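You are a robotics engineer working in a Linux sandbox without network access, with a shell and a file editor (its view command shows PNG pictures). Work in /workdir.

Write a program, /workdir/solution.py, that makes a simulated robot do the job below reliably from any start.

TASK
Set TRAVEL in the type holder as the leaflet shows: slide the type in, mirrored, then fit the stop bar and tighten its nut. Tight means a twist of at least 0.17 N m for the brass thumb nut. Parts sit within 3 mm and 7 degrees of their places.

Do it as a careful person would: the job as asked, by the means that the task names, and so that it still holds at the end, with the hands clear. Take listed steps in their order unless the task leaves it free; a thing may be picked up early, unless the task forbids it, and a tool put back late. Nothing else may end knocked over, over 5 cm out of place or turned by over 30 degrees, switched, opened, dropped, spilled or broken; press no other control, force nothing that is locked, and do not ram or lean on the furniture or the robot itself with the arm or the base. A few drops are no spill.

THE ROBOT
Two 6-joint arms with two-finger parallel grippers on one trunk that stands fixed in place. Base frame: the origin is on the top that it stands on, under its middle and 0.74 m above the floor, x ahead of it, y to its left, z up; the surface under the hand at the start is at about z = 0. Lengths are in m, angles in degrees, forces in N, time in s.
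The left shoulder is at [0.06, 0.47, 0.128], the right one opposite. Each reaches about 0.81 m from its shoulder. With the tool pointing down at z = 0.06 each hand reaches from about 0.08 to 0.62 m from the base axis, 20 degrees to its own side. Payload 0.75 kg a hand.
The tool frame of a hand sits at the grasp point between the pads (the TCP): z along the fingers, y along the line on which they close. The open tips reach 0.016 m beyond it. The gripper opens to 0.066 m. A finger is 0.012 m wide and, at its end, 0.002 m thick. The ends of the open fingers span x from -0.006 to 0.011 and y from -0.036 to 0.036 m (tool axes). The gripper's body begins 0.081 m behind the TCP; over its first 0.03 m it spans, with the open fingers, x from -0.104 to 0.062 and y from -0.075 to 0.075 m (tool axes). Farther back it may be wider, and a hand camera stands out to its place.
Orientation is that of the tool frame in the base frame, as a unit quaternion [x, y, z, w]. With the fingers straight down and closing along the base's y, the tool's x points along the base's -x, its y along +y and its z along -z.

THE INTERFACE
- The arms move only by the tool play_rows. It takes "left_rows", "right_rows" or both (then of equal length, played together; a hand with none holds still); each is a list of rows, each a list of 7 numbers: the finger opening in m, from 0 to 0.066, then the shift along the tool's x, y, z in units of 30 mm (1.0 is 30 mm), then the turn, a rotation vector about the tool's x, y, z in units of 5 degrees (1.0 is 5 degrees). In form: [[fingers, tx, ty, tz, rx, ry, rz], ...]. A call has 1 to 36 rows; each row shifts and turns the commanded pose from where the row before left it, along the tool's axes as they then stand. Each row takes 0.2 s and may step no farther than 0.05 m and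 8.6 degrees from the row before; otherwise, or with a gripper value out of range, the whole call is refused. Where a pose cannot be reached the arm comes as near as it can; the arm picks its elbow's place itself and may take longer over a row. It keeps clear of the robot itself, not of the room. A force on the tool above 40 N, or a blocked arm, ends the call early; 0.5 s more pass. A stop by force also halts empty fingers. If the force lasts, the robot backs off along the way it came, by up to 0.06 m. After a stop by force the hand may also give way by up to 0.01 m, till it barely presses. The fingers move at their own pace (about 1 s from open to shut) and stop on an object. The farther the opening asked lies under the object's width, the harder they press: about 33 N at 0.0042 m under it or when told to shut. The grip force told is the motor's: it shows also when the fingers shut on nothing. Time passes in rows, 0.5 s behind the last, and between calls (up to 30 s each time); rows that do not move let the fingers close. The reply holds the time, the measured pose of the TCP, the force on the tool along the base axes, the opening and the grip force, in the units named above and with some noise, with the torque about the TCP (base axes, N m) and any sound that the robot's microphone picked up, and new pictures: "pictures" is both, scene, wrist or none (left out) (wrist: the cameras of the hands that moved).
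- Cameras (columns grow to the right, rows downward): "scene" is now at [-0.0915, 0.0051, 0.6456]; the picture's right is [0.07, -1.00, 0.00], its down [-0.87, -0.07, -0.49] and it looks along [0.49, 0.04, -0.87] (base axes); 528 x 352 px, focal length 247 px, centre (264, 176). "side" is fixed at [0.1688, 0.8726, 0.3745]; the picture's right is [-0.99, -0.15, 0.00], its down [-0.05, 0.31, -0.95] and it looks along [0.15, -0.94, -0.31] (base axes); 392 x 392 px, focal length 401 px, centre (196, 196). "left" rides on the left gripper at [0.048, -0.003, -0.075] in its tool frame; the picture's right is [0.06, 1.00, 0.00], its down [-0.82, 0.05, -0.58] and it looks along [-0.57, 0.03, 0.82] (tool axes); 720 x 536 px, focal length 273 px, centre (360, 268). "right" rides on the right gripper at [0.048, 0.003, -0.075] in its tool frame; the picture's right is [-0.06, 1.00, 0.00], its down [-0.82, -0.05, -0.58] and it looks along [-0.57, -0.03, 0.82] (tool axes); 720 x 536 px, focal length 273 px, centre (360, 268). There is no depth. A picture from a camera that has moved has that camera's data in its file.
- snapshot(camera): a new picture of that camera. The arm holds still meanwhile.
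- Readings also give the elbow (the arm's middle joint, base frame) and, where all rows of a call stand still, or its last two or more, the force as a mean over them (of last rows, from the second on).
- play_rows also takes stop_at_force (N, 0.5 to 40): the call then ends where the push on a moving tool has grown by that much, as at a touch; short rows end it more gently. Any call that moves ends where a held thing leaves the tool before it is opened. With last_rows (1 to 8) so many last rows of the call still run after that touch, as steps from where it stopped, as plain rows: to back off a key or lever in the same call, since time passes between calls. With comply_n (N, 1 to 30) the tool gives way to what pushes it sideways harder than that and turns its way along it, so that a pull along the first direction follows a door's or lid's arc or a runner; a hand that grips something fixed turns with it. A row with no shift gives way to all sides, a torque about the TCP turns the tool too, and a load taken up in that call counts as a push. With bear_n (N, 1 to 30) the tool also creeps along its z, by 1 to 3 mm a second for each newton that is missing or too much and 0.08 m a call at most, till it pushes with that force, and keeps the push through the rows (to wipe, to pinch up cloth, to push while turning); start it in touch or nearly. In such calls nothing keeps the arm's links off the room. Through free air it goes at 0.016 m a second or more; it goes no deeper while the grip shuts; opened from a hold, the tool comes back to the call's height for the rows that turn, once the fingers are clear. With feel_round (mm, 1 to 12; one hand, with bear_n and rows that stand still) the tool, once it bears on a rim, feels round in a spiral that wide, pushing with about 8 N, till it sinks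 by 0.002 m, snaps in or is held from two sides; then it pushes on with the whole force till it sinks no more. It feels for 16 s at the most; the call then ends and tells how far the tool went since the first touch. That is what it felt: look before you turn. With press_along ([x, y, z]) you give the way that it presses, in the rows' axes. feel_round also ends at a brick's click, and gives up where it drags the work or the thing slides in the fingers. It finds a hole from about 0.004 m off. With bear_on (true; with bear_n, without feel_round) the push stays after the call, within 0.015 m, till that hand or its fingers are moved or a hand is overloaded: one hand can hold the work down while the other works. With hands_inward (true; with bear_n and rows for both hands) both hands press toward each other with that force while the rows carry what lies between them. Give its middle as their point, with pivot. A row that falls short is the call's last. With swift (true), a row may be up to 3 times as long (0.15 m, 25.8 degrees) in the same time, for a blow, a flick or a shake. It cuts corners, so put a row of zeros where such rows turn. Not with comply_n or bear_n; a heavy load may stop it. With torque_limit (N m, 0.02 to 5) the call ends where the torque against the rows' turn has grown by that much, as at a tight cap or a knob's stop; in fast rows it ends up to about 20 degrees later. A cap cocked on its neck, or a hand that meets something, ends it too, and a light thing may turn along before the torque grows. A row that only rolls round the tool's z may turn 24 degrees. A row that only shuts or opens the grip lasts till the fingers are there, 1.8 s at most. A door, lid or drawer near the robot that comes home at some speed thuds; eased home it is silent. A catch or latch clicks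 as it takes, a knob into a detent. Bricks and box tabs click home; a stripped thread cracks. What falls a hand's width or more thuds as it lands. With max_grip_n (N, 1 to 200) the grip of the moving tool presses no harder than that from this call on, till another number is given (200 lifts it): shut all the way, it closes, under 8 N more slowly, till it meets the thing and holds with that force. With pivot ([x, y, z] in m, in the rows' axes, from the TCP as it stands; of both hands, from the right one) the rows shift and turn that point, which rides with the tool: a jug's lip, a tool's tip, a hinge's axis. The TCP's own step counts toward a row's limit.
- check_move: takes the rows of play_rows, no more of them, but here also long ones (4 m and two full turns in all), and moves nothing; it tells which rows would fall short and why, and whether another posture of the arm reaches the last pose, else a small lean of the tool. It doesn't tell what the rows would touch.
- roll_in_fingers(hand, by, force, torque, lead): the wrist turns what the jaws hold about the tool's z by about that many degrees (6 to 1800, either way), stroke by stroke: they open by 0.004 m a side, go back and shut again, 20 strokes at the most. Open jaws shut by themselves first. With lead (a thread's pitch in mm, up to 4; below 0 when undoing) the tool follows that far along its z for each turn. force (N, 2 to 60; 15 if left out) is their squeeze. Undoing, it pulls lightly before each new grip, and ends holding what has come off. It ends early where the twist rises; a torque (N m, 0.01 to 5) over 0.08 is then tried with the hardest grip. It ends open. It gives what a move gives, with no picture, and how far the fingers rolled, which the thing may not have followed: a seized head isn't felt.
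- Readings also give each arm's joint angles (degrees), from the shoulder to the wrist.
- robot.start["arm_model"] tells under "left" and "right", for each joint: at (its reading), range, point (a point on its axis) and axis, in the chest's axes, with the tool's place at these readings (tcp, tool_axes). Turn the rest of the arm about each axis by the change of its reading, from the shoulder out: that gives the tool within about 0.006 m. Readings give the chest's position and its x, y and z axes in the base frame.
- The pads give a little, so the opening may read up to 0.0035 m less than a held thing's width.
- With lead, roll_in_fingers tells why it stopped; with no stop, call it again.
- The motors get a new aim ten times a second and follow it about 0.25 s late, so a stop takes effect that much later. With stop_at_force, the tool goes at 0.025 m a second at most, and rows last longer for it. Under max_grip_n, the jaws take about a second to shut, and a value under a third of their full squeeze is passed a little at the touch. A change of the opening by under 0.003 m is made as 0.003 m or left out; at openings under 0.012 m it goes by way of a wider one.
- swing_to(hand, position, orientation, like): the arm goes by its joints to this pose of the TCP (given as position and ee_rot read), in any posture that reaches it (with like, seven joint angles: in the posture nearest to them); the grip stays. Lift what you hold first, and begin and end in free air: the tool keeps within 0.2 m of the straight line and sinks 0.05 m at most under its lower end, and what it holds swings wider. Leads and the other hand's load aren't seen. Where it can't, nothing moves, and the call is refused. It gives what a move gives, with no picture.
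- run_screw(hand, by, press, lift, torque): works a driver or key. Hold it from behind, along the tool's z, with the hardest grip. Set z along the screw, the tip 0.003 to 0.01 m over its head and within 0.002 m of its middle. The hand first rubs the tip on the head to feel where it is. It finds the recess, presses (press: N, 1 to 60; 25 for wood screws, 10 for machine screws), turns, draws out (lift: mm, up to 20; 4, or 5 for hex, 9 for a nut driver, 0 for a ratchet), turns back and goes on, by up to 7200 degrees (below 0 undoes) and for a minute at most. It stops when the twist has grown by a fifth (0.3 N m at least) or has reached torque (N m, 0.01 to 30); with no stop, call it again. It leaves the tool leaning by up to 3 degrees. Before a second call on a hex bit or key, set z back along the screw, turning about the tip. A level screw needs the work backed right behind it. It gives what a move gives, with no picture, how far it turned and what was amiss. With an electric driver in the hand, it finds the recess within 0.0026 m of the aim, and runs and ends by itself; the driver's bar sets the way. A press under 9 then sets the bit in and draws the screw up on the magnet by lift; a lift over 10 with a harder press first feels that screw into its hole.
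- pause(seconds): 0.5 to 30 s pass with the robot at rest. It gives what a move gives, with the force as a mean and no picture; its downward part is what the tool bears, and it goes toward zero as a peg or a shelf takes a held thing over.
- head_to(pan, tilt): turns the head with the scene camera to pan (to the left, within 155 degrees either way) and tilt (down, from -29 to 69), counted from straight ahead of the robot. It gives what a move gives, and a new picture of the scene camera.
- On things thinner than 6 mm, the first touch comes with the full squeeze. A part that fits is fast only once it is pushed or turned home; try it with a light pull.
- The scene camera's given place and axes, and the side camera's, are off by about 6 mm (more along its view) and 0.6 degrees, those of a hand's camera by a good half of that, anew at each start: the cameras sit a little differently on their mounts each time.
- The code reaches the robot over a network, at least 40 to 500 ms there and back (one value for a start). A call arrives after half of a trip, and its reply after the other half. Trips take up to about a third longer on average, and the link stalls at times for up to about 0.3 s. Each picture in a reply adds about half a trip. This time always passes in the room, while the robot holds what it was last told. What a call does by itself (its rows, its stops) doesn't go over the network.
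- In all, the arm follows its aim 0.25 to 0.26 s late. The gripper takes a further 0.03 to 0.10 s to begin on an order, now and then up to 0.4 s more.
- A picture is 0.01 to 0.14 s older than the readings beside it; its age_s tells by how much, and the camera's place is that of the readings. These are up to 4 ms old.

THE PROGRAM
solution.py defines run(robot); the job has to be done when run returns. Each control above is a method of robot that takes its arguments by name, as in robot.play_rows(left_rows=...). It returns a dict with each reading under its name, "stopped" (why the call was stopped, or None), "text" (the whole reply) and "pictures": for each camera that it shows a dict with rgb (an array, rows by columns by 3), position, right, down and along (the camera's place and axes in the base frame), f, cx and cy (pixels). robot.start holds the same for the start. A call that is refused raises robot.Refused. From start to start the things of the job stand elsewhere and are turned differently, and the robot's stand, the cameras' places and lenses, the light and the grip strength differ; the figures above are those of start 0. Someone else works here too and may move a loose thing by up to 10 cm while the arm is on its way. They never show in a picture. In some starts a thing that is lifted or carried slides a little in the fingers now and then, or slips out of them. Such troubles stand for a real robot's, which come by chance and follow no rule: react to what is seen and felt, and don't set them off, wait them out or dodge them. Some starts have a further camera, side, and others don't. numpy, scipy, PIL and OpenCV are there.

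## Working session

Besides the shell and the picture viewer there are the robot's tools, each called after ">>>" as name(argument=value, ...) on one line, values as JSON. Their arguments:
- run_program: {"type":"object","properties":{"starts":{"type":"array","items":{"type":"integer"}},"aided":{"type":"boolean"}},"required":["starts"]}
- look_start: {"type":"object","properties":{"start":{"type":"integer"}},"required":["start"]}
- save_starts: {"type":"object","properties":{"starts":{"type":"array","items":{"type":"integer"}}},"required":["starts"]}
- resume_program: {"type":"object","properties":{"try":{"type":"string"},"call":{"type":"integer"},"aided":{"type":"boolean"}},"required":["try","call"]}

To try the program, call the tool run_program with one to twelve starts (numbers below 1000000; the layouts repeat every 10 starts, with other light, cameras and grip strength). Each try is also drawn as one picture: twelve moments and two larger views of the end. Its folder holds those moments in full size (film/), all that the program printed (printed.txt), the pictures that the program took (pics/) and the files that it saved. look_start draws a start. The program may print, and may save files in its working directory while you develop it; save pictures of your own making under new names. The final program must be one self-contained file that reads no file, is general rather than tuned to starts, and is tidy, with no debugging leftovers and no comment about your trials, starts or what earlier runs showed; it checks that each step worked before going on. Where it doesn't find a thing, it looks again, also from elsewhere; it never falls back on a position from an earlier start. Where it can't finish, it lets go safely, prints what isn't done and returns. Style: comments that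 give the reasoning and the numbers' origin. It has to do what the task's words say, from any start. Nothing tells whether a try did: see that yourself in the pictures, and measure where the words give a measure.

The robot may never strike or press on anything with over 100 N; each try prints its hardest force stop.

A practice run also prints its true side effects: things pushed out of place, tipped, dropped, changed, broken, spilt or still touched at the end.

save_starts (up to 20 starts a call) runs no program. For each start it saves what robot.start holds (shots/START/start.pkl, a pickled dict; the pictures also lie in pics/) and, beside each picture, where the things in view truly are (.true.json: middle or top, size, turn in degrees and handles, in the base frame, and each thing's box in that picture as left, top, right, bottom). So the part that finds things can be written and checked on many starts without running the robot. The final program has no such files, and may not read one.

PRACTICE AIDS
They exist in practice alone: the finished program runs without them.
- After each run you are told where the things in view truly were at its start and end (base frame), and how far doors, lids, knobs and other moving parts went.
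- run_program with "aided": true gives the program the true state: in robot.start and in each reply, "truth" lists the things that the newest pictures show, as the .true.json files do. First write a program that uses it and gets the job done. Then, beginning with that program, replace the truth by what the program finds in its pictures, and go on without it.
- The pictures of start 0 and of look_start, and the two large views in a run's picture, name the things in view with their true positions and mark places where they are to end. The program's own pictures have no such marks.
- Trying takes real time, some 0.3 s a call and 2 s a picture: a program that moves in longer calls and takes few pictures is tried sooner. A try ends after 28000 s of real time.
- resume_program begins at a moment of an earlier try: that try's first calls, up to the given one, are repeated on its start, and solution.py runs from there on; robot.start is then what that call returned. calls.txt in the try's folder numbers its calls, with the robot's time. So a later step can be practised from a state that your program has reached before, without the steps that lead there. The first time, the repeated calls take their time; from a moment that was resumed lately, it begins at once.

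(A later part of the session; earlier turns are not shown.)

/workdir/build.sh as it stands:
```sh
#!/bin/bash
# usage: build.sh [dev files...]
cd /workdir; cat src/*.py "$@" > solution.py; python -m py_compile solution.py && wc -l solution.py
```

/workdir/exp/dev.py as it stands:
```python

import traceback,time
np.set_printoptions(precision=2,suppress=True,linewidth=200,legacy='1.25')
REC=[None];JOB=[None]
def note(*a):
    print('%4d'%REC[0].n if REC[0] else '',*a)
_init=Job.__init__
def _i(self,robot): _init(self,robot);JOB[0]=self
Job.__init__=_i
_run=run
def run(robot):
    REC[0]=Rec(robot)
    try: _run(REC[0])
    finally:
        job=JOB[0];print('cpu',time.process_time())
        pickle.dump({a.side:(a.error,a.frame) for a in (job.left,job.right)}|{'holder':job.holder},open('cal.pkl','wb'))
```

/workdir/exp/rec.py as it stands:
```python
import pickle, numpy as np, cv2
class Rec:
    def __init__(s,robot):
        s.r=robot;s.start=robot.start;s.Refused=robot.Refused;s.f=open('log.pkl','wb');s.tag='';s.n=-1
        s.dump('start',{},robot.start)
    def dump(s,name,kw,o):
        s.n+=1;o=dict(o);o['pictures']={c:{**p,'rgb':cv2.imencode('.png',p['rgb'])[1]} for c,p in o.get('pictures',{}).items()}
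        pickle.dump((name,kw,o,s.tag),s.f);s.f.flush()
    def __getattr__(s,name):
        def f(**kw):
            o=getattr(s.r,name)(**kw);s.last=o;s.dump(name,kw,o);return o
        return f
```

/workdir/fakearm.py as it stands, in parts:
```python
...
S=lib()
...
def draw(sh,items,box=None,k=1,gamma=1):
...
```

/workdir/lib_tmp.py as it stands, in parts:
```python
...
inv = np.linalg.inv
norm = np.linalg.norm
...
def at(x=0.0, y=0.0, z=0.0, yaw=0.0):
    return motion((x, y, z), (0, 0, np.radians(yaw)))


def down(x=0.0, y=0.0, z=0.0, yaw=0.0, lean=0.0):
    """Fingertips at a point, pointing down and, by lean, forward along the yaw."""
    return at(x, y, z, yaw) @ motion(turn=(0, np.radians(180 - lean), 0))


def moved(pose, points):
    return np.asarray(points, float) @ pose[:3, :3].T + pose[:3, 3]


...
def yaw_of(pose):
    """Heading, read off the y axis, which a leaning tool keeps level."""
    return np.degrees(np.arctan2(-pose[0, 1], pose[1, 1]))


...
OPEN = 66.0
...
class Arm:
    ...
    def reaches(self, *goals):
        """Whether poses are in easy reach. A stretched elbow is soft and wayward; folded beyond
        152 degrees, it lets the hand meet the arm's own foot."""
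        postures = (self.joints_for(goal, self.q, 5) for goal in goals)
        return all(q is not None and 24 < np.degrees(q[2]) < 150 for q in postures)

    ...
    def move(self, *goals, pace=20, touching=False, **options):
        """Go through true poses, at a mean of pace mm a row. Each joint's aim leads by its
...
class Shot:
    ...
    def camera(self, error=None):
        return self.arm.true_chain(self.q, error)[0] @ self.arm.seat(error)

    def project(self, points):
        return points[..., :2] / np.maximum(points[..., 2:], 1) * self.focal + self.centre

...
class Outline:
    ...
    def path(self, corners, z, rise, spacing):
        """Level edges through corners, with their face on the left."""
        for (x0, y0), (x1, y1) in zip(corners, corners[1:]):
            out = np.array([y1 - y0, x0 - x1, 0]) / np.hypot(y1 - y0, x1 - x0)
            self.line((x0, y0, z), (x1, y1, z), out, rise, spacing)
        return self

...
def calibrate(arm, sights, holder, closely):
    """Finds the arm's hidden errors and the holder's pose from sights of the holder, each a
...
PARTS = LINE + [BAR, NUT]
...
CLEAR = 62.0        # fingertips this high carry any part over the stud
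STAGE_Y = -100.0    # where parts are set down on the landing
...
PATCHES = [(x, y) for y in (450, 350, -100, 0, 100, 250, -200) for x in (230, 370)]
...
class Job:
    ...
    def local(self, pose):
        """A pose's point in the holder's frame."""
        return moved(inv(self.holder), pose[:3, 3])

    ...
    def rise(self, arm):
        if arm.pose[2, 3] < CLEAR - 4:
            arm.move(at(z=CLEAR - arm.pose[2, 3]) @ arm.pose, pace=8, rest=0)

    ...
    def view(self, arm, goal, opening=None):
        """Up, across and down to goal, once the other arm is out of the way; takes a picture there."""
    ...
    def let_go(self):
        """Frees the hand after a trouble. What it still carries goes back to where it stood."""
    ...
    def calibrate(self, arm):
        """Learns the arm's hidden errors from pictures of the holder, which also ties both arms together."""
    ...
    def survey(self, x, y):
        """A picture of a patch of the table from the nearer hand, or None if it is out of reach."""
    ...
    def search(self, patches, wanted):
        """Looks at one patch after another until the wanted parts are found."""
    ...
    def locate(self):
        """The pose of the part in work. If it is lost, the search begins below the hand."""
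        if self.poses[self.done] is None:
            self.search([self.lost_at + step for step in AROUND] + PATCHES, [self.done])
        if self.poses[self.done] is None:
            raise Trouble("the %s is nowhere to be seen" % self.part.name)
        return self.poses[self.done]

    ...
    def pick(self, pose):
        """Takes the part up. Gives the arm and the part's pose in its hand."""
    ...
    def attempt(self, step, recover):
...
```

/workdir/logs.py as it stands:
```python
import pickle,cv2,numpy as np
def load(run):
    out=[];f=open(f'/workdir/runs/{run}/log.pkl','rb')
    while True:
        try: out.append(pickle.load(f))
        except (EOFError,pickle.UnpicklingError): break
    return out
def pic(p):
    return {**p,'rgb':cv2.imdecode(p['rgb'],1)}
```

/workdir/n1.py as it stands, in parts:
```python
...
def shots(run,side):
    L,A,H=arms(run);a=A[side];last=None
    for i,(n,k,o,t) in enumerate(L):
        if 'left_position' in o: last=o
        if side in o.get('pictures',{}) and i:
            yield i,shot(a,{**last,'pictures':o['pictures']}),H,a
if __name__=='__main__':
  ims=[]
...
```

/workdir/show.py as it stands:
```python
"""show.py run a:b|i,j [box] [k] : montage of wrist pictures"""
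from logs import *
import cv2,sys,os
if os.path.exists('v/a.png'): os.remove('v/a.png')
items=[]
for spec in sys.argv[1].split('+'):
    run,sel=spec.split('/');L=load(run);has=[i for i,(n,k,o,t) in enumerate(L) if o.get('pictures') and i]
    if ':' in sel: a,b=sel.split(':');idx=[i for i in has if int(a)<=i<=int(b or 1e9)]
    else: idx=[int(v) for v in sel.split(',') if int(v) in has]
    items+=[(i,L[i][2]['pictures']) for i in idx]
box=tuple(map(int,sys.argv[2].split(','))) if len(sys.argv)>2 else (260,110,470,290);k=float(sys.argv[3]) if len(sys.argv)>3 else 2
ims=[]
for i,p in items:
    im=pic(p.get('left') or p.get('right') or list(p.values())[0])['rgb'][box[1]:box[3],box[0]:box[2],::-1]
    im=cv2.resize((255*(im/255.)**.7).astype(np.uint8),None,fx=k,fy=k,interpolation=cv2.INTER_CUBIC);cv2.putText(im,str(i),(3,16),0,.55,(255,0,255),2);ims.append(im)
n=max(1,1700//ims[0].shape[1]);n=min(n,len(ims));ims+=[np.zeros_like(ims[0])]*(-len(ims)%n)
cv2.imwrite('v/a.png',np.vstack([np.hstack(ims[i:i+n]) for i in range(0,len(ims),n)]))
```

View /workdir/v/a.png

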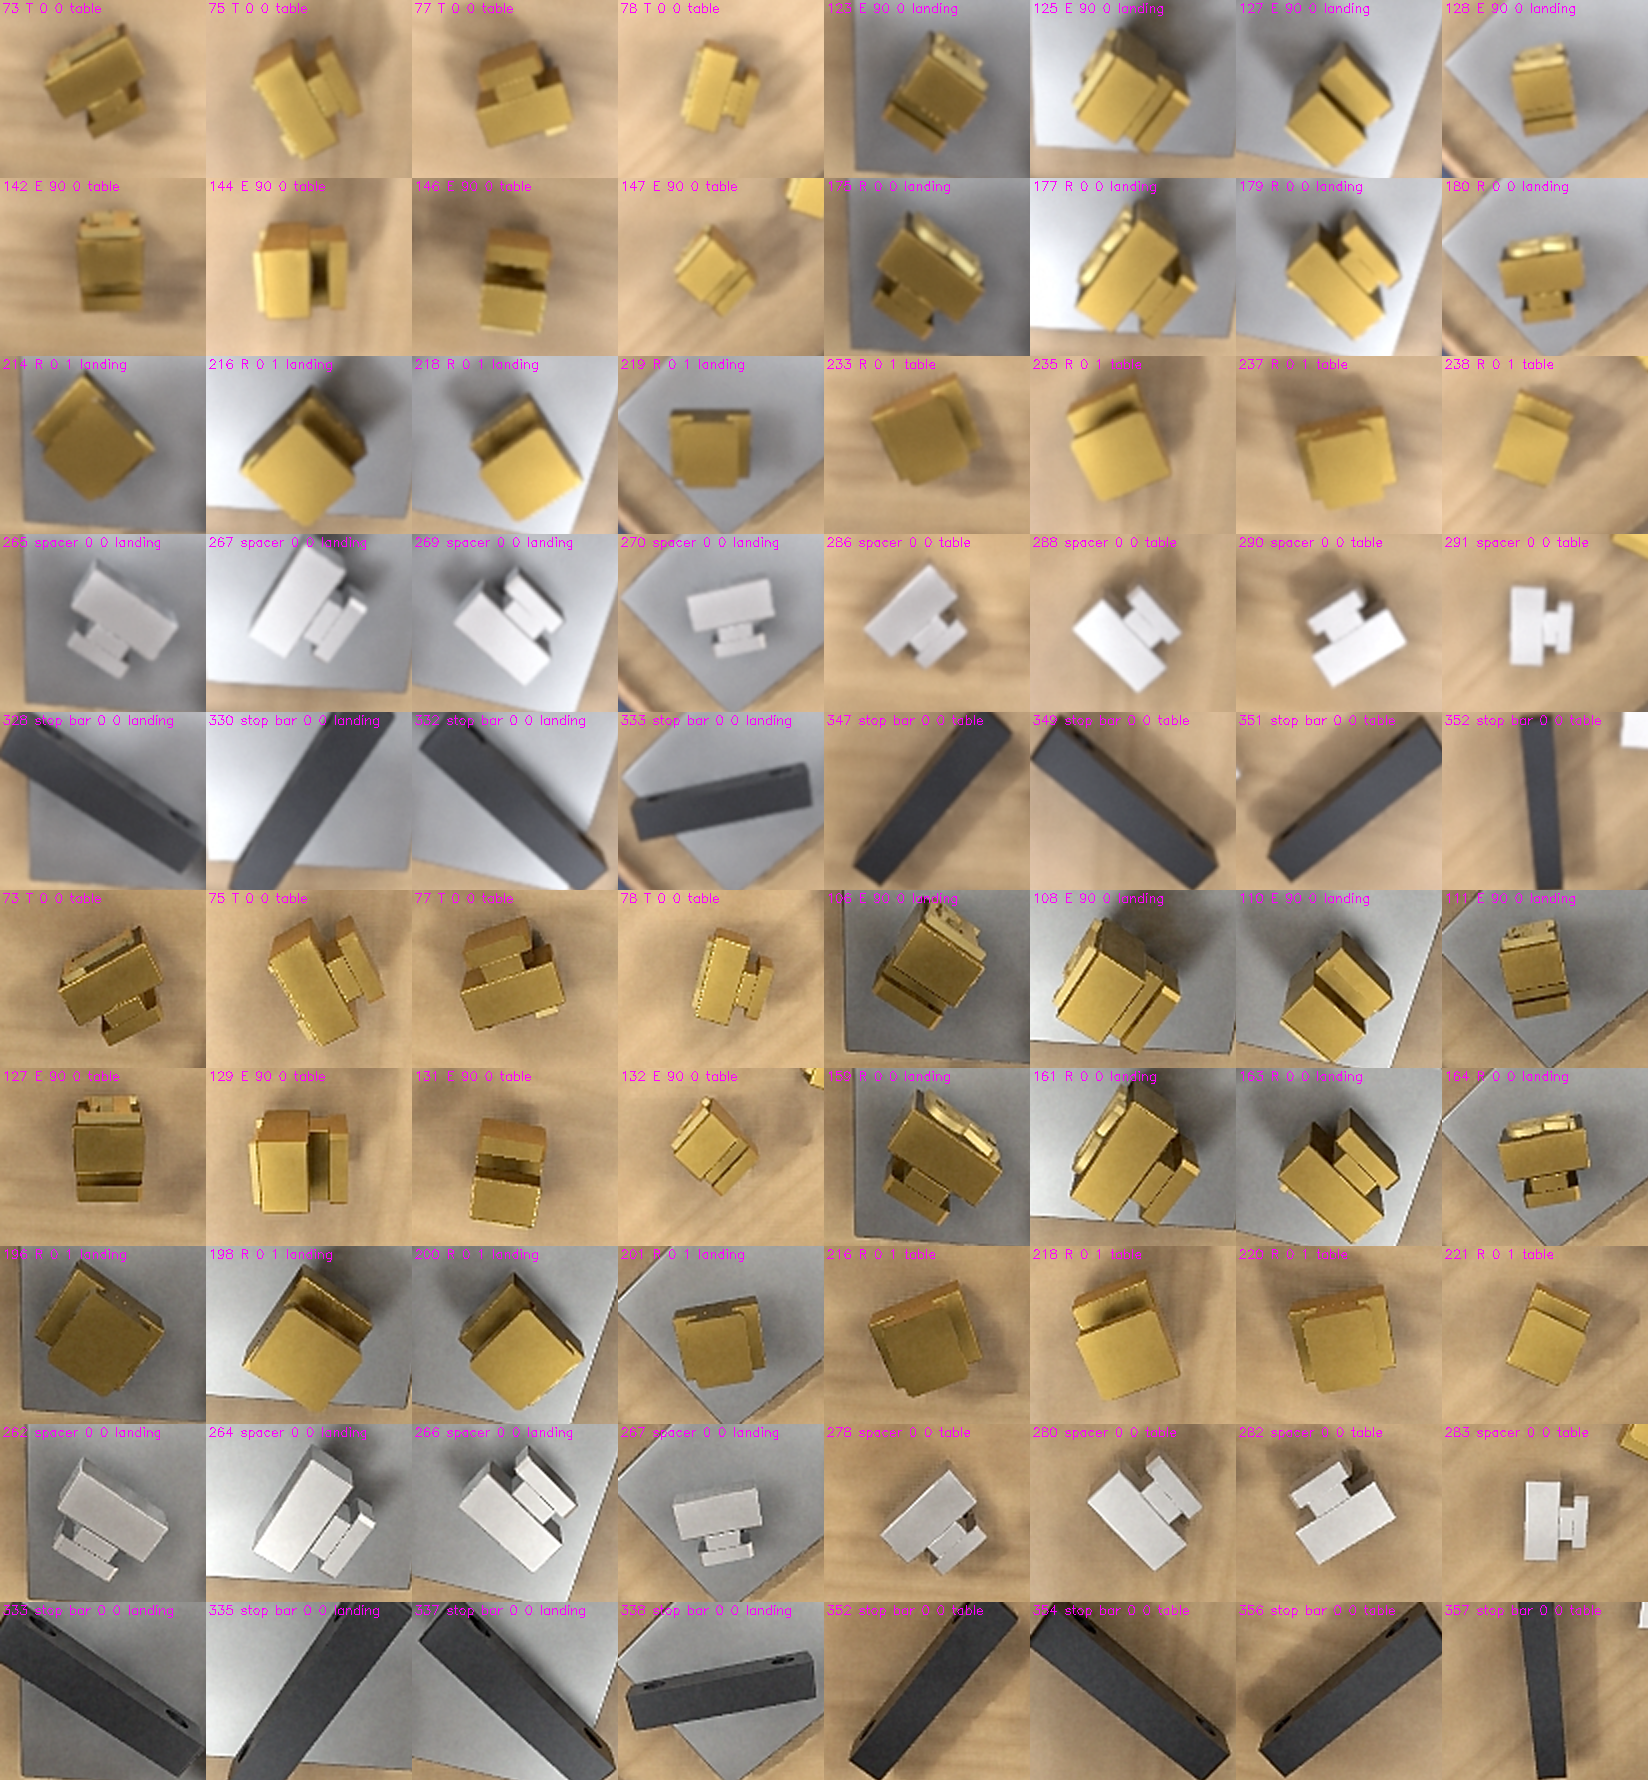

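```bash
cd /workdir && cat > exp/drop.py <<'E'

TRUE=['brass diamond ornament','brass l ','brass e ','brass v ','brass a ','brass r ','brass t ','brass diamond ornament','blank type','black stop','brass thumb']
def drop(job,rng,where=None,lean=None):
    """practice only: picks the part and lets go of it on the way"""
    arm,held=job.pick(job.locate());job.rise(arm);job.source=None
    a=arm.pose;b=job.holder@down(0,STAGE_Y,CLEAR)
    if where is None:
        f=rng.uniform(.1,.9);where=a[:2,3]*(1-f)+b[:2,3]*f+rng.normal(0,8,2)
    lean=rng.choice([0,0,20,35]) if lean is None else lean
    d=(where-a[:2,3])/norm(where-a[:2,3])
    g=down(*(where-25*d),CLEAR,yaw_of(a),lean)
    if not arm.reaches(g,at(*(50*d))@g): g=down(*(where-25*d),CLEAR,yaw_of(a),20)
    arm.move(g);arm.opening=min(OPEN,arm.width+10)
    try: arm.move(at(*(50*d))@g,pace=18)
    except Trouble as t: note(t)
    return where
def run(robot):
    REC[0]=Rec(robot);job=Job(REC[0]);rng=np.random.default_rng(int(abs(robot.start['head pan, tilt'][0])*100+robot.start['left_position'][0]*1e4))
    try:
        for arm in (job.left,job.right): job.calibrate(arm)
        job.search(PATCHES,range(len(PARTS)))
        for k in range(11):
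            job.done=k
            if k<2:
                job.attempt(job.set_type,job.recover);continue
            try:
                where=drop(job,rng)
                REC[0].tag='survey %d'%k
                sh=job.survey(*where);T=[t for t in sh.arm.reply['truth'] if t['name'].startswith(TRUE[k])]
                REC[0].tag=''
                if not T: note('not seen',k);continue
                t=min(T,key=lambda t:norm(np.array(t['centre'][:2])*1000-where));c=np.array(t['centre'])*1000-(3,2,0)
                note('DROP',PARTS[k].name,where,c,t['yaw'],t['tilt'],t['foot_top_z'],'holder',job.local(at(*c)))
                REC[0].tag='close %d %d %d %d'%(k,*c)
                for yaw,z,lean in((-90,62,0),(0,62,0),(-170,62,0),(70,62,0),(-45,100,-25)):
                    g=down(*c[:2],z,yaw,lean)
                    if job.left.reaches(g): job.view(job.left,g,OPEN)
                REC[0].tag=''
            except Trouble as t:
                note('TROUBLE',t);REC[0].tag='';job.let_go()
    finally:
        pickle.dump({a.side:(a.error,a.frame) for a in (job.left,job.right)}|{'holder':job.holder},open('cal.pkl','wb'))
        print('.'*2500)
E
./build.sh exp/rec.py exp/dev.py exp/drop.py
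```

```text
1382 solution.py
```

>>> run_program(starts=[33,34,29,21], aided=true)

```text
start 33: the program ran to its end; ended at 725 s after 228 calls; force stops 0; side effects: none; picture: runs/025_start33/film.png
truly, at the start (base frame, m): brass diamond ornament middle [0.315, 0.461, 0.014], turned -107.0 degrees; brass l letter middle [0.233, 0.008, 0.014], turned -91.0 degrees; brass e letter middle [0.3, 0.413, 0.014], turned -107.0 degrees; brass v letter middle [0.252, 0.48, 0.014], turned -107.0 degrees; brass a letter middle [0.177, 0.009, 0.014], turned -91.0 degrees; brass r letter middle [0.364, 0.393, 0.014], turned -107.0 degrees; brass t letter middle [0.378, 0.441, 0.014], turned -107.0 degrees; brass diamond ornament middle [0.289, 0.007, 0.014], turned -91.0 degrees; blank type spacer middle [0.176, -0.041, 0.014], turned -91.0 degrees; black stop bar middle [0.351, -0.019, 0.009], turned -1.0 degrees; brass thumb nut middle [0.292, -0.043, 0.012], turned 179.0 degrees; terrazzo candle base middle [0.33, -0.445, 0.064], turned -90.0 degrees; candle holder leaflet middle [0.605, -0.445, 0.133], turned -90.0 degrees; green saucer bead middle [0.446, -0.625, 0.016], turned -90.0 degrees; brass k letter middle [0.237, 0.432, 0.014], turned -107.0 degrees; green type tray middle [0.326, 0.431, 0.004], turned -107.0 degrees
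truly, at the end (base frame, m): brass diamond ornament middle [0.33, 0.286, 0.024], turned -91.0 degrees; brass l letter middle [0.33, 0.271, 0.024], turned -89.0 degrees; brass e letter middle [0.325, 0.196, 0.03], turned 110.0 degrees; brass v letter middle [0.273, 0.375, 0.01], turned -116.0 degrees; brass a letter middle [0.199, 0.02, 0.014], turned -91.0 degrees; brass r letter middle [0.332, 0.236, 0.03], turned 0.0 degrees; brass t letter middle [0.411, 0.325, 0.01], turned 98.0 degrees; brass diamond ornament middle [0.286, 0.002, 0.014], turned -91.0 degrees; blank type spacer middle [0.189, -0.014, 0.014], turned -108.0 degrees; black stop bar middle [0.344, -0.005, 0.009], turned 1.0 degrees; brass thumb nut middle [0.323, -0.001, 0.014], turned -173.0 degrees; blue type tray middle [0.262, -0.018, 0.004], turned -91.0 degrees; brass p letter middle [0.232, -0.042, 0.014], turned -91.0 degrees; steel type holder middle [0.33, 0.182, 0.02], turned -90.0 degrees; wooden ball bead middle [0.302, -0.265, 0.023], turned -90.0 degrees; pink saucer bead middle [0.23, -0.265, 0.016], turned -90.0 degrees
........................................................................................................................................................................................................................................................................................................................................................................................................................................................................................................................................................................................................................................................................................................................................................................................................................................................................................................................................................................................................................................................................................................................................................................................................................................................................................................................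...........................................................................................................................................................................................................................................................................................................................................................................................................................................................................................................................................................................................................................................................................................................................................................................................................................................................................................................................................................................................................................................................................................................................................................................................................................................................................

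start 34: the program ran to its end; ended at 752 s after 234 calls; force stops 0; side effects: none; picture: runs/025_start34/film.png
truly, at the start (base frame, m): brass diamond ornament middle [0.321, 0.386, 0.014], turned -84.0 degrees; brass l letter middle [0.301, -0.08, 0.014], turned -88.0 degrees; brass e letter middle [0.327, 0.336, 0.014], turned -84.0 degrees; brass v letter middle [0.256, 0.379, 0.014], turned -84.0 degrees; brass a letter middle [0.245, -0.082, 0.014], turned -88.0 degrees; brass r letter middle [0.392, 0.343, 0.014], turned -84.0 degrees; brass t letter middle [0.387, 0.393, 0.014], turned -84.0 degrees; brass diamond ornament middle [0.357, -0.078, 0.014], turned -88.0 degrees; blank type spacer middle [0.247, -0.132, 0.014], turned -88.0 degrees; black stop bar middle [0.42, -0.101, 0.009], turned 2.0 degrees; brass thumb nut middle [0.363, -0.128, 0.012], turned -178.0 degrees; blue type tray middle [0.331, -0.104, 0.004], turned -88.0 degrees; brass p letter middle [0.303, -0.13, 0.014], turned -88.0 degrees; steel type holder middle [0.33, 0.132, 0.02], turned -90.0 degrees; brass k letter middle [0.261, 0.33, 0.014], turned -84.0 degrees; wooden ball bead middle [0.374, -0.243, 0.023], turned -90.0 degrees
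truly, at the end (base frame, m): brass diamond ornament middle [0.33, 0.236, 0.024], turned -90.0 degrees; brass l letter middle [0.33, 0.221, 0.024], turned -90.0 degrees; brass e letter middle [0.325, 0.279, 0.008], turned 128.0 degrees; brass v letter middle [0.319, 0.169, 0.032], turned -76.0 degrees; brass a letter middle [0.27, -0.065, 0.014], turned -87.0 degrees; brass r letter middle [0.372, 0.256, 0.01], turned -83.0 degrees; brass t letter middle [0.375, 0.189, 0.009], turned 9.0 degrees; brass diamond ornament middle [0.35, -0.006, 0.007], turned 43.0 degrees; blank type spacer middle [0.251, 0.003, 0.006], turned -152.0 degrees; black stop bar middle [0.409, -0.013, 0.007], turned -180.0 degrees; brass thumb nut middle [0.36, -0.081, 0.012], turned -174.0 degrees; blue type tray middle [0.331, -0.104, 0.004], turned -88.0 degrees; brass p letter middle [0.303, -0.13, 0.014], turned -88.0 degrees; brass k letter middle [0.261, 0.33, 0.014], turned -84.0 degrees; green type tray middle [0.343, 0.363, 0.004], turned -84.0 degrees; steel type holder middle [0.33, 0.132, 0.02], turned -90.0 degrees
..........................................................................................................................................................................................................................................................................................................................................................................................................................................................................................................................................................................................................................................................................................................................................................................................................................................................................................................................................................................................................................................................................................................................................................................................................................................................................................................................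.........................................................................................................................................................................................................................................................................................................................................................................................................................................................................................................................................................................................................................................................................................................................................................................................................................................................................................................................................................................................................................................................................................................................................................................................................................................................................

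start 29: the program ran to its end; ended at 645 s after 223 calls; force stops 0; side effects: none; picture: runs/025_start29/film.png
truly, at the start (base frame, m): brass diamond ornament middle [0.296, 0.447, 0.014], turned -107.0 degrees; brass l letter middle [0.289, -0.033, 0.014], turned -83.0 degrees; brass e letter middle [0.281, 0.4, 0.014], turned -107.0 degrees; brass v letter middle [0.233, 0.467, 0.014], turned -107.0 degrees; brass a letter middle [0.233, -0.041, 0.014], turned -83.0 degrees; brass r letter middle [0.344, 0.38, 0.014], turned -107.0 degrees; brass t letter middle [0.359, 0.427, 0.014], turned -107.0 degrees; brass diamond ornament middle [0.344, -0.026, 0.014], turned -83.0 degrees; blank type spacer middle [0.24, -0.09, 0.014], turned -83.0 degrees; black stop bar middle [0.409, -0.043, 0.009], turned 7.0 degrees; brass thumb nut middle [0.355, -0.075, 0.012], turned -173.0 degrees; terrazzo candle base middle [0.33, -0.445, 0.064], turned -90.0 degrees; candle holder leaflet middle [0.605, -0.445, 0.133], turned -90.0 degrees; green saucer bead middle [0.446, -0.625, 0.016], turned -90.0 degrees; beeswax candle middle [0.374, -0.697, 0.051], turned -90.0 degrees; teal drum bead middle [0.374, -0.265, 0.02], turned -90.0 degrees
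truly, at the end (base frame, m): 
............................................................................................................................................................................................................................................................................................................................................................................................................................................................................................................................................................................................................................................................................................................................................................................................................................................................................................................................................................................................................................................................................................................................................................................................................................................................................................................................................................................................................................................................................................................................................................................................................................................................................................................................................................................................................................................................................................................................................................................................................................................................................................................................................................................................................................................................................................................................................................................................................................................................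.......................................................................................................................................

start 21: the program ran to its end; ended at 693 s after 230 calls; force stops 0; side effects: none; picture: runs/025_start21/film.png
truly, at the start (base frame, m): brass diamond ornament middle [0.284, 0.465, 0.014], turned -82.0 degrees; brass l letter middle [0.293, -0.053, 0.014], turned -83.0 degrees; brass e letter middle [0.291, 0.415, 0.014], turned -82.0 degrees; brass v letter middle [0.219, 0.455, 0.014], turned -82.0 degrees; brass a letter middle [0.238, -0.06, 0.014], turned -83.0 degrees; brass r letter middle [0.357, 0.424, 0.014], turned -82.0 degrees; brass t letter middle [0.35, 0.474, 0.014], turned -82.0 degrees; brass diamond ornament middle [0.349, -0.046, 0.014], turned -83.0 degrees; blank type spacer middle [0.244, -0.109, 0.014], turned -83.0 degrees; black stop bar middle [0.414, -0.063, 0.009], turned 7.0 degrees; brass thumb nut middle [0.359, -0.095, 0.012], turned -173.0 degrees; terrazzo candle base middle [0.33, -0.445, 0.064], turned -90.0 degrees; candle holder leaflet middle [0.605, -0.445, 0.133], turned -90.0 degrees; green saucer bead middle [0.446, -0.625, 0.016], turned -90.0 degrees; teal drum bead middle [0.374, -0.265, 0.02], turned -90.0 degrees; beeswax candle middle [0.374, -0.697, 0.051], turned -90.0 degrees
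truly, at the end (base frame, m): brass diamond ornament middle [0.33, 0.286, 0.024], turned -90.0 degrees; brass l letter middle [0.33, 0.271, 0.024], turned -90.0 degrees; brass e letter middle [0.283, 0.348, 0.008], turned -41.0 degrees; brass v letter middle [0.288, 0.203, 0.01], turned -93.0 degrees; brass a letter middle [0.294, 0.047, 0.01], turned -81.0 degrees; brass r letter middle [0.358, 0.414, 0.013], turned -91.0 degrees; brass t letter middle [0.358, 0.378, 0.012], turned 78.0 degrees; brass diamond ornament middle [0.316, 0.033, 0.012], turned -82.0 degrees; blank type spacer middle [0.248, -0.108, 0.014], turned -83.0 degrees; black stop bar middle [0.374, 0.007, 0.01], turned 6.0 degrees; brass thumb nut middle [0.355, -0.058, 0.012], turned -173.0 degrees; blue type tray middle [0.325, -0.074, 0.004], turned -83.0 degrees; brass p letter middle [0.3, -0.103, 0.014], turned -83.0 degrees; brass k letter middle [0.226, 0.406, 0.014], turned -82.0 degrees; green type tray middle [0.307, 0.443, 0.004], turned -82.0 degrees; wooden ball bead middle [0.374, -0.193, 0.023], turned -90.0 degrees
...........................................................................................................................................................................................................................................................................................................................................................................................................................................................................................................................................................................................................................................................................................................................................................................................................................................................................................................................................................................................................................................................................................................................................................................................................................................................................................................................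........................................................................................................................................................................................................................................................................................................................................................................................................................................................................................................................................................................................................................................................................................................................................................................................................................................................................................................................................................................................................................................................................................................................................................................................................................................................................
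```

```bash
cd /workdir && grep "DROP\|TROUBLE\|not seen" runs/025*/printed.txt | cut -c10-150 | sed 's/.printed.txt//'; cat > f4.py <<'E'
from n1 import *
import os
def cases(pattern='runs/025_*'):
    for d in sorted(glob.glob(pattern)):
        run=os.path.basename(d);L=load(run);C={}
        for side in('left','right'):
            for i,sh,H,a in shots(run,side):
                t=L[i][3].split()
                if t and t[0] in('survey','close'):
                    c=C.setdefault(int(t[1]),dict(run=run,k=int(t[1]),close=[],H=H,L=L))
                    if t[0]=='survey': c['survey']=sh;c['i']=i
                    else: c['close'].append(sh);c['c']=np.array(t[2:],float)
        for c in C.values():
            if c['close']: yield c
if __name__=='__main__':
    ims=[]
    for c in cases():
        for sh in c['close'][:2]:
            u=sh.project(S.moved(np.linalg.inv(sh.camera()),c['c']))
            im=draw(sh,[],(u[0]-70,u[1]-55,u[0]+70,u[1]+55),1.5,.8)[:160,:205].copy();cv2.putText(im,'%s %d'%(c['run'][9:],c['k']),(2,12),0,.42,(255,0,255),1);ims.append(im)
    n=8;ims+=[np.zeros_like(ims[0])]*(-len(ims)%n)
    cv2.imwrite('v/a.png',np.vstack([np.hstack(ims[i:i+n]) for i in range(0,len(ims),n)]))
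E
python f4.py
```

```text
start21: 106 DROP E [309.94 278.5 ] [280. 346.   8.] -41.0 90 [0.0, 0.016] holder [-43.78 168.18   8.  ]
start21: 122 DROP V [299.53 159.93] [285. 201.  10.] -93.0 90 [0.0, 0.019] holder [-37.12  23.24  10.  ]
start21: 137 DROP A [296.45  63.62] [291.  44.  10.] -82.0 0 [0.0, 0.021] holder [ -29.32 -133.68   10.  ]
start21: 154 DROP R [359.61 363.97] [355. 412.  13.] -84.0 90 [0.004, 0.022] holder [ 30.46 235.03  13.  ]
start21: 171 DROP T [322.05 265.49] [355. 376.  12.] 78.0 119 [-0.001, 0.024] holder [ 30.87 199.03  12.  ]
start21: 188 DROP ornament [329.91  59.35] [313.  31.  12.] -82.0 90 [0.0, 0.024] holder [  -7.17 -146.42   12.  ]
start21: 204 DROP spacer [243.3 -82.8] [ 245. -110.   14.] -83.0 0 [0.004, 0.023] holder [ -73.55 -288.19   14.  ]
start21: 212 DROP stop bar [348.35  19.15] [371.   5.  10.] 6.0 11 [0.0, 0.02] holder [  51.12 -171.76   10.  ]
start21: 230 DROP thumb nut [334.2   -4.09] [352. -60.  12.] -173.0 180 [0.004, 0.019] holder [  32.87 -236.97   12.  ]
start29: 109 DROP E [338.61 146.65] [327. 164.  30.] -75.0 30 [0.014, 0.046] holder [-13.89 -21.77  30.  ]
start29: 124 DROP V [311.15 180.03] [223. 179.  10.] -49.0 180 [0.0, 0.021] holder [-117.77   -5.96   10.  ]
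start29: 143 DROP A [280.3   18.48] [250.  21.  10.] 102.0 90 [0.0, 0.02] holder [ -92.02 -164.16   10.  ]
start29: 158 DROP R [344.74 146.66] [413. 167.  10.] -150.0 180 [0.0, 0.021] holder [ 72.13 -19.45  10.  ]
start29: 176 DROP T [330.23 182.46] [317. 196.  32.] -137.0 0 [0.022, 0.042] holder [-23.64  10.3   32.  ]
start29: 194 not seen 7
start29: 204 not seen 8
start29: 215 not seen 9
start29: 223 not seen 10
start33: 101 DROP E [314.18 132.55] [322. 194.  30.] 122.0 90 [0.022, 0.038] holder [-0.5  15.63 30.  ]
start33: 116 DROP V [265.19 340.15] [270. 373.  10.] -116.0 0 [0.0, 0.021] holder [-55.07 193.86  10.  ]
start33: 133 DROP A [209.96  26.52] [196.  18.  14.] -91.0 0 [0.004, 0.025] holder [-123.95 -162.17   14.  ]
start33: 150 DROP R [324.51 221.22] [329. 234.  30.] 0.0 58 [0.017, 0.044] holder [ 5.93 55.73 30.  ]
start33: 167 DROP T [335.74 270.5 ] [408. 323.  10.] 98.0 0 [0.0, 0.021] holder [ 83.64 145.85  10.  ]
start33: 183 DROP ornament [288.69  20.78] [283.   0.  14.] -91.0 0 [0.004, 0.025] holder [ -36.7  -178.91   14.  ]
start33: 191 TROUBLE the spacer is not where it was
start33: 205 DROP stop bar [320.18  13.92] [340.  -7.   9.] 1.0 0 [0.004, 0.014] holder [  20.39 -185.09    9.  ]
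start33: 221 DROP thumb nut [312.66  21.94] [320.  -3.  14.] -173.0 52 [-0.003, 0.031] holder [   0.34 -181.38   14.  ]
start34: 113 DROP E [332.35 237.19] [322. 277.   8.] 128.0 90 [0.0, 0.016] holder [-14.54 137.69   8.  ]
start34: 128 DROP V [326.64 142.21] [316. 167.  32.] -76.0 0 [0.022, 0.042] holder [-22.76  27.83  32.  ]
start34: 146 DROP A [293.32 -39.  ] [267. -67.  14.] -87.0 0 [0.004, 0.025] holder [ -76.47 -205.13   14.  ]
start34: 161 DROP R [375.49 239.48] [369. 254.  10.] -83.0 0 [0.0, 0.021] holder [ 31.99 113.75  10.  ]
start34: 176 DROP T [359.13 146.6 ] [372. 187.   9.] 9.0 90 [0.0, 0.017] holder [33.64 46.7   9.  ]
start34: 192 DROP ornament [358.2   -8.41] [352.  -8.   7.] 49.0 90 [0.0, 0.014] holder [   9.71 -147.86    7.  ]
start34: 208 DROP spacer [323.89 -16.12] [248.   1.   6.] -152.0 90 [0.0, 0.012] holder [ -94.09 -136.76    6.  ]
start34: 226 DROP stop bar [365.71  10.92] [406. -15.   7.] -180.0 90 [0.0, 0.014] holder [  63.55 -155.94    7.  ]
start34: 234 DROP thumb nut [371.36 -46.85] [357. -83.  12.] -174.0 0 [0.004, 0.019] holder [  13.19 -222.94   12.  ]
```

View /workdir/v/a.png

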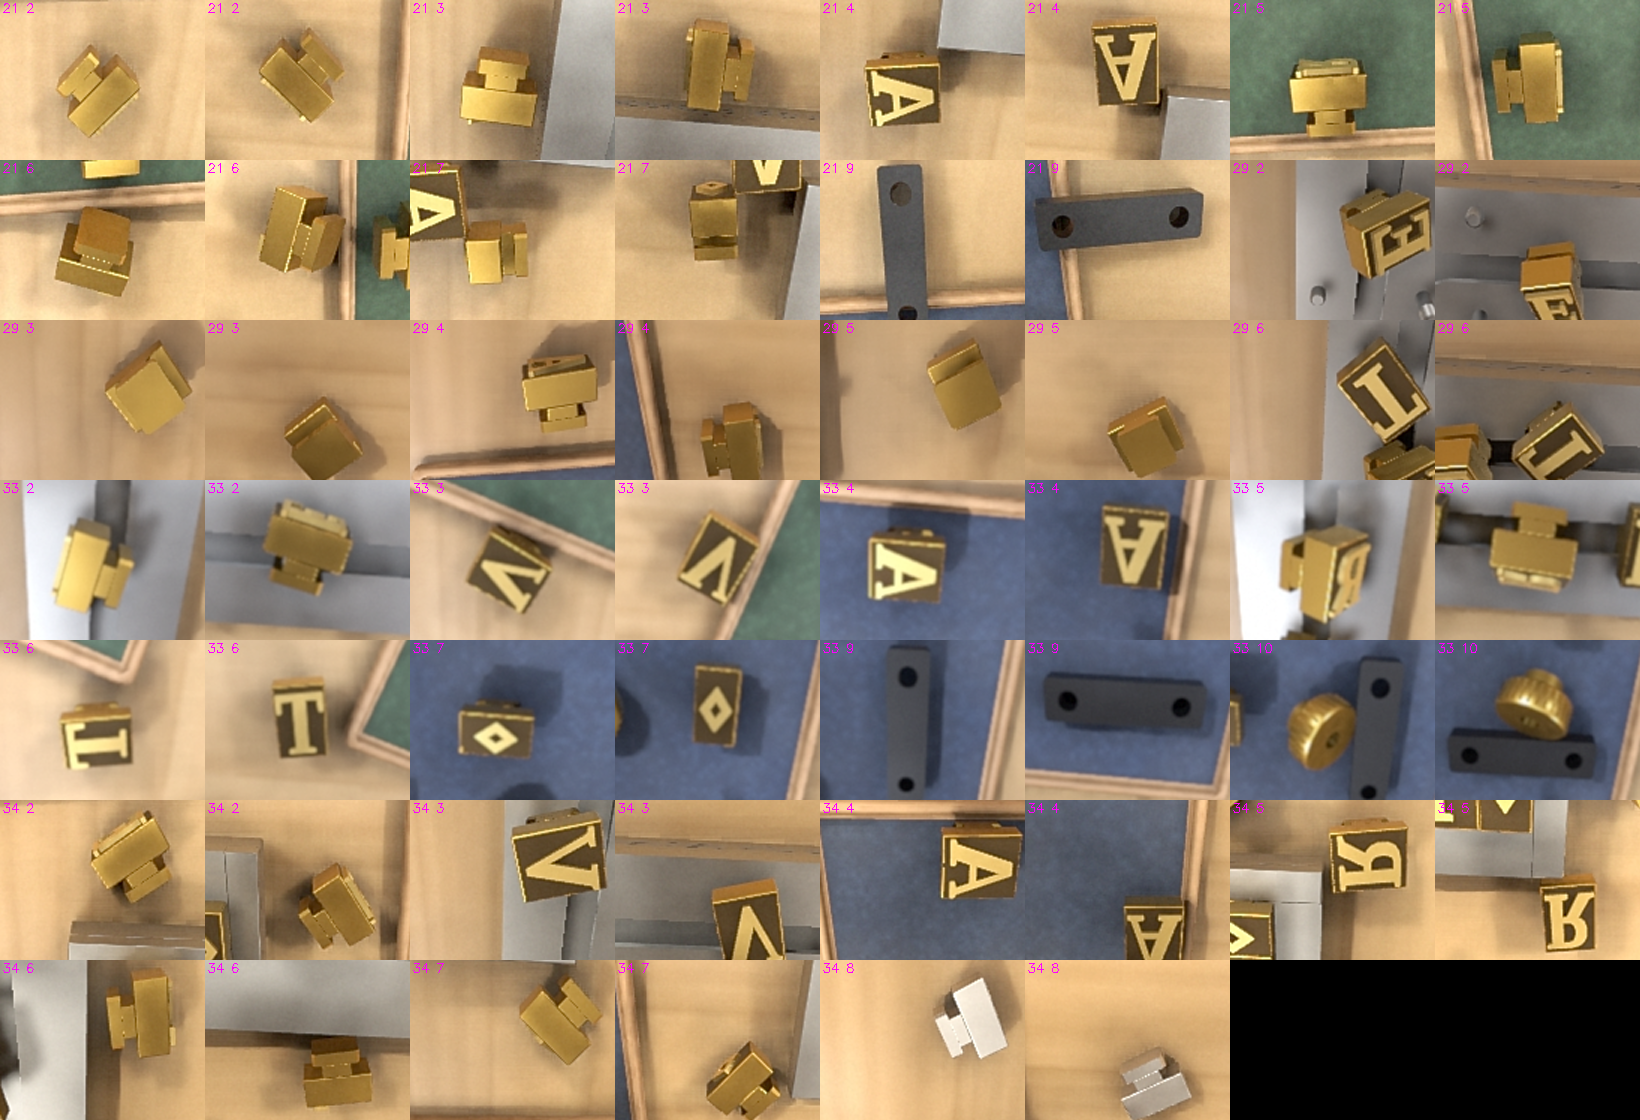

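```bash
cd /workdir && grep -A3 -B8 "TROUBLE" runs/025_start33/printed.txt | cut -c1-150 | head -14; sed -n '/ 176 /,$p' runs/025_start29/printed.txt | cut -c1-140 | head -24; python show.py 025_start29/185,194,204,215+025_start33/191+025_start21/230+025_start34/226,234 0,0,720,420 0.58
```

```text
 158    look left T [-0.34 -0.18 -0.12] 0.0 0.94
 159       track T [-0.63  0.01  0.07] [0.01 0.01 0.08] 0.94
 163    width -1.1 32.8
 167 DROP T [335.74 270.5 ] [408. 323.  10.] 98.0 0 [0.0, 0.021] holder [ 83.64 145.85  10.  ]
 175    look left ornament [ 0.88 -0.78 -0.05] -0.3 1.0
 176       track ornament [ 0.09 -0.14 -0.56] [ 0.   -0.    0.05] 1.0
 178    width -1.3 33.6
 183 DROP ornament [288.69  20.78] [283.   0.  14.] -91.0 0 [0.004, 0.025] holder [ -36.7  -178.91   14.  ]
 191 TROUBLE the spacer is not where it was
 193    look left stop bar [ 0.41 -0.65 -2.16] -0.1 0.88
 194       track stop bar [-0.15  0.21 -0.03] [-0.06 -0.01  0.02] 1.0
 200    width -0.6 33.8
 176 DROP T [330.23 182.46] [317. 196.  32.] -137.0 0 [0.022, 0.042] holder [-23.64  10.3   32.  ]
 184    look left ornament [ 0.21 -0.82 -0.43] -0.5 0.99
 185       track ornament [ 0.12  0.31 -0.93] [ 0.01  0.   -0.39] 1.0
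 189    width -1.2 33.0
 194 not seen 7
 195    look right spacer [ 0.79 -0.49 -0.44] -0.3 1.0
 196       track spacer [ 0.01  0.74 -0.86] [ 0.02  0.01 -0.1 ] 1.0
 200    width -1.2 33.1
 204 not seen 8
 205    look right stop bar [0.03 0.28 0.27] 0.1 1.0
 206       track stop bar [-0.16 -0.22 -0.2 ] [-0.01  0.1   0.02] 1.0
 211    width -1.2 33.1
 215 not seen 9
 216    look right thumb nut [ 0.17 -0.05 -0.28] -0.0 1.0
 217       track thumb nut [ 0.04 -0.04 -0.06] [-0.03  0.01 -0.  ] 1.0
 219    width -0.4 32.9
 223 not seen 10
............................................................................................................................................
```

View /workdir/v/a.png

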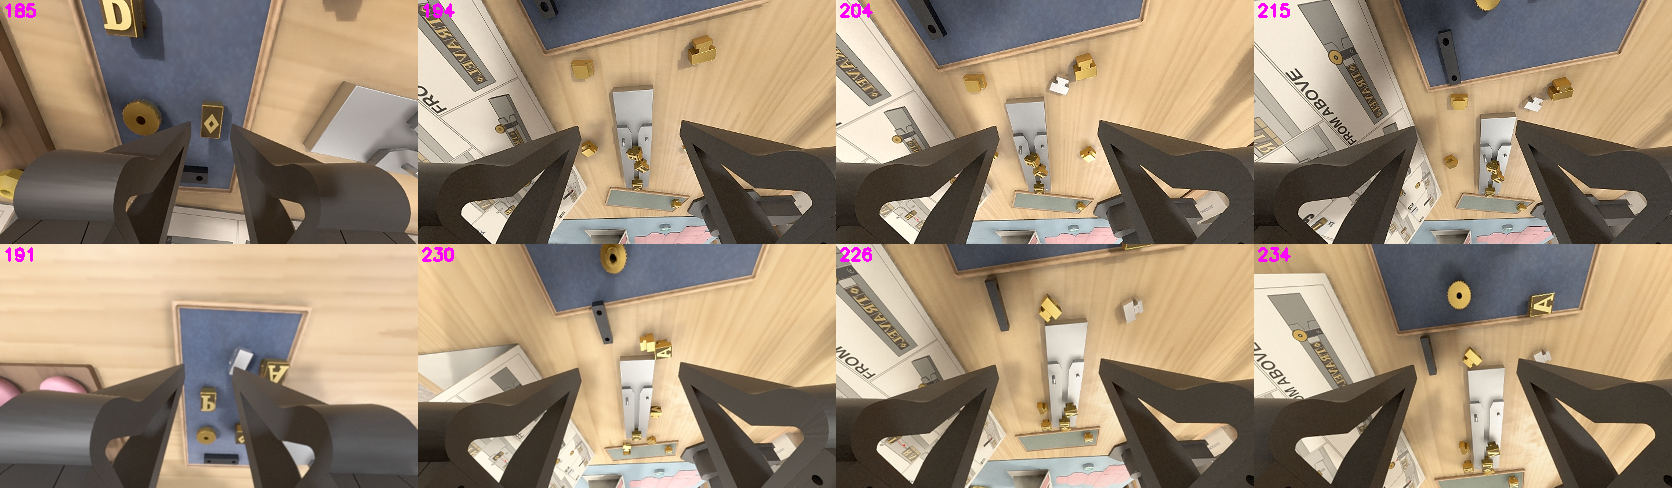

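```bash
cd /workdir && cat > f3.py <<'E'
from n1 import *
ims=[]
for run,i in [('022_start33',244),('022_start33',251),('022_start33',257),('024_start33',233),('024_start5',216),('025_start21',173),('025_start34',226),('025_start34',234),('025_start21',230),('025_start33',224),('024_start5',278),('025_start29',204)]:
    L=load(run)
    while not L[i][2].get('pictures'): i+=1
    p=L[i][2]['pictures'];p=pic(p.get('left') or p.get('right'))['rgb'][0:230,200:520]
    l=np.log(cv2.GaussianBlur(p.astype(np.float32),(0,0),.7)+8);rg,gb=l[...,0]-l[...,1],l[...,1]-l[...,2]
    im=np.full((400,400,3),(255,200,230),np.uint8)
    f=lambda a,b:(np.clip(np.int32((a+.4)*400),0,399),np.clip(np.int32((1.4-b)*200),0,399))
    for v in np.arange(-.4,1.4,.2): x,y=f(v,v);im[y]=200;im[:,x]=200
    x,y=f(0,0);im[y]=0;im[:,x]=0
    x,y=f(rg.ravel(),gb.ravel());im[y,x]=p.reshape(-1,3)[:,::-1];im[y,np.minimum(x+1,399)]=p.reshape(-1,3)[:,::-1]
    im[:92,:128]=cv2.resize(p[...,::-1],(128,92),interpolation=cv2.INTER_AREA);ims.append(im)
cv2.imwrite('v/a.png',np.vstack([np.hstack(ims[i:i+4]) for i in (0,4,8)]))
E
python f3.py
```

```text
(no output)
```

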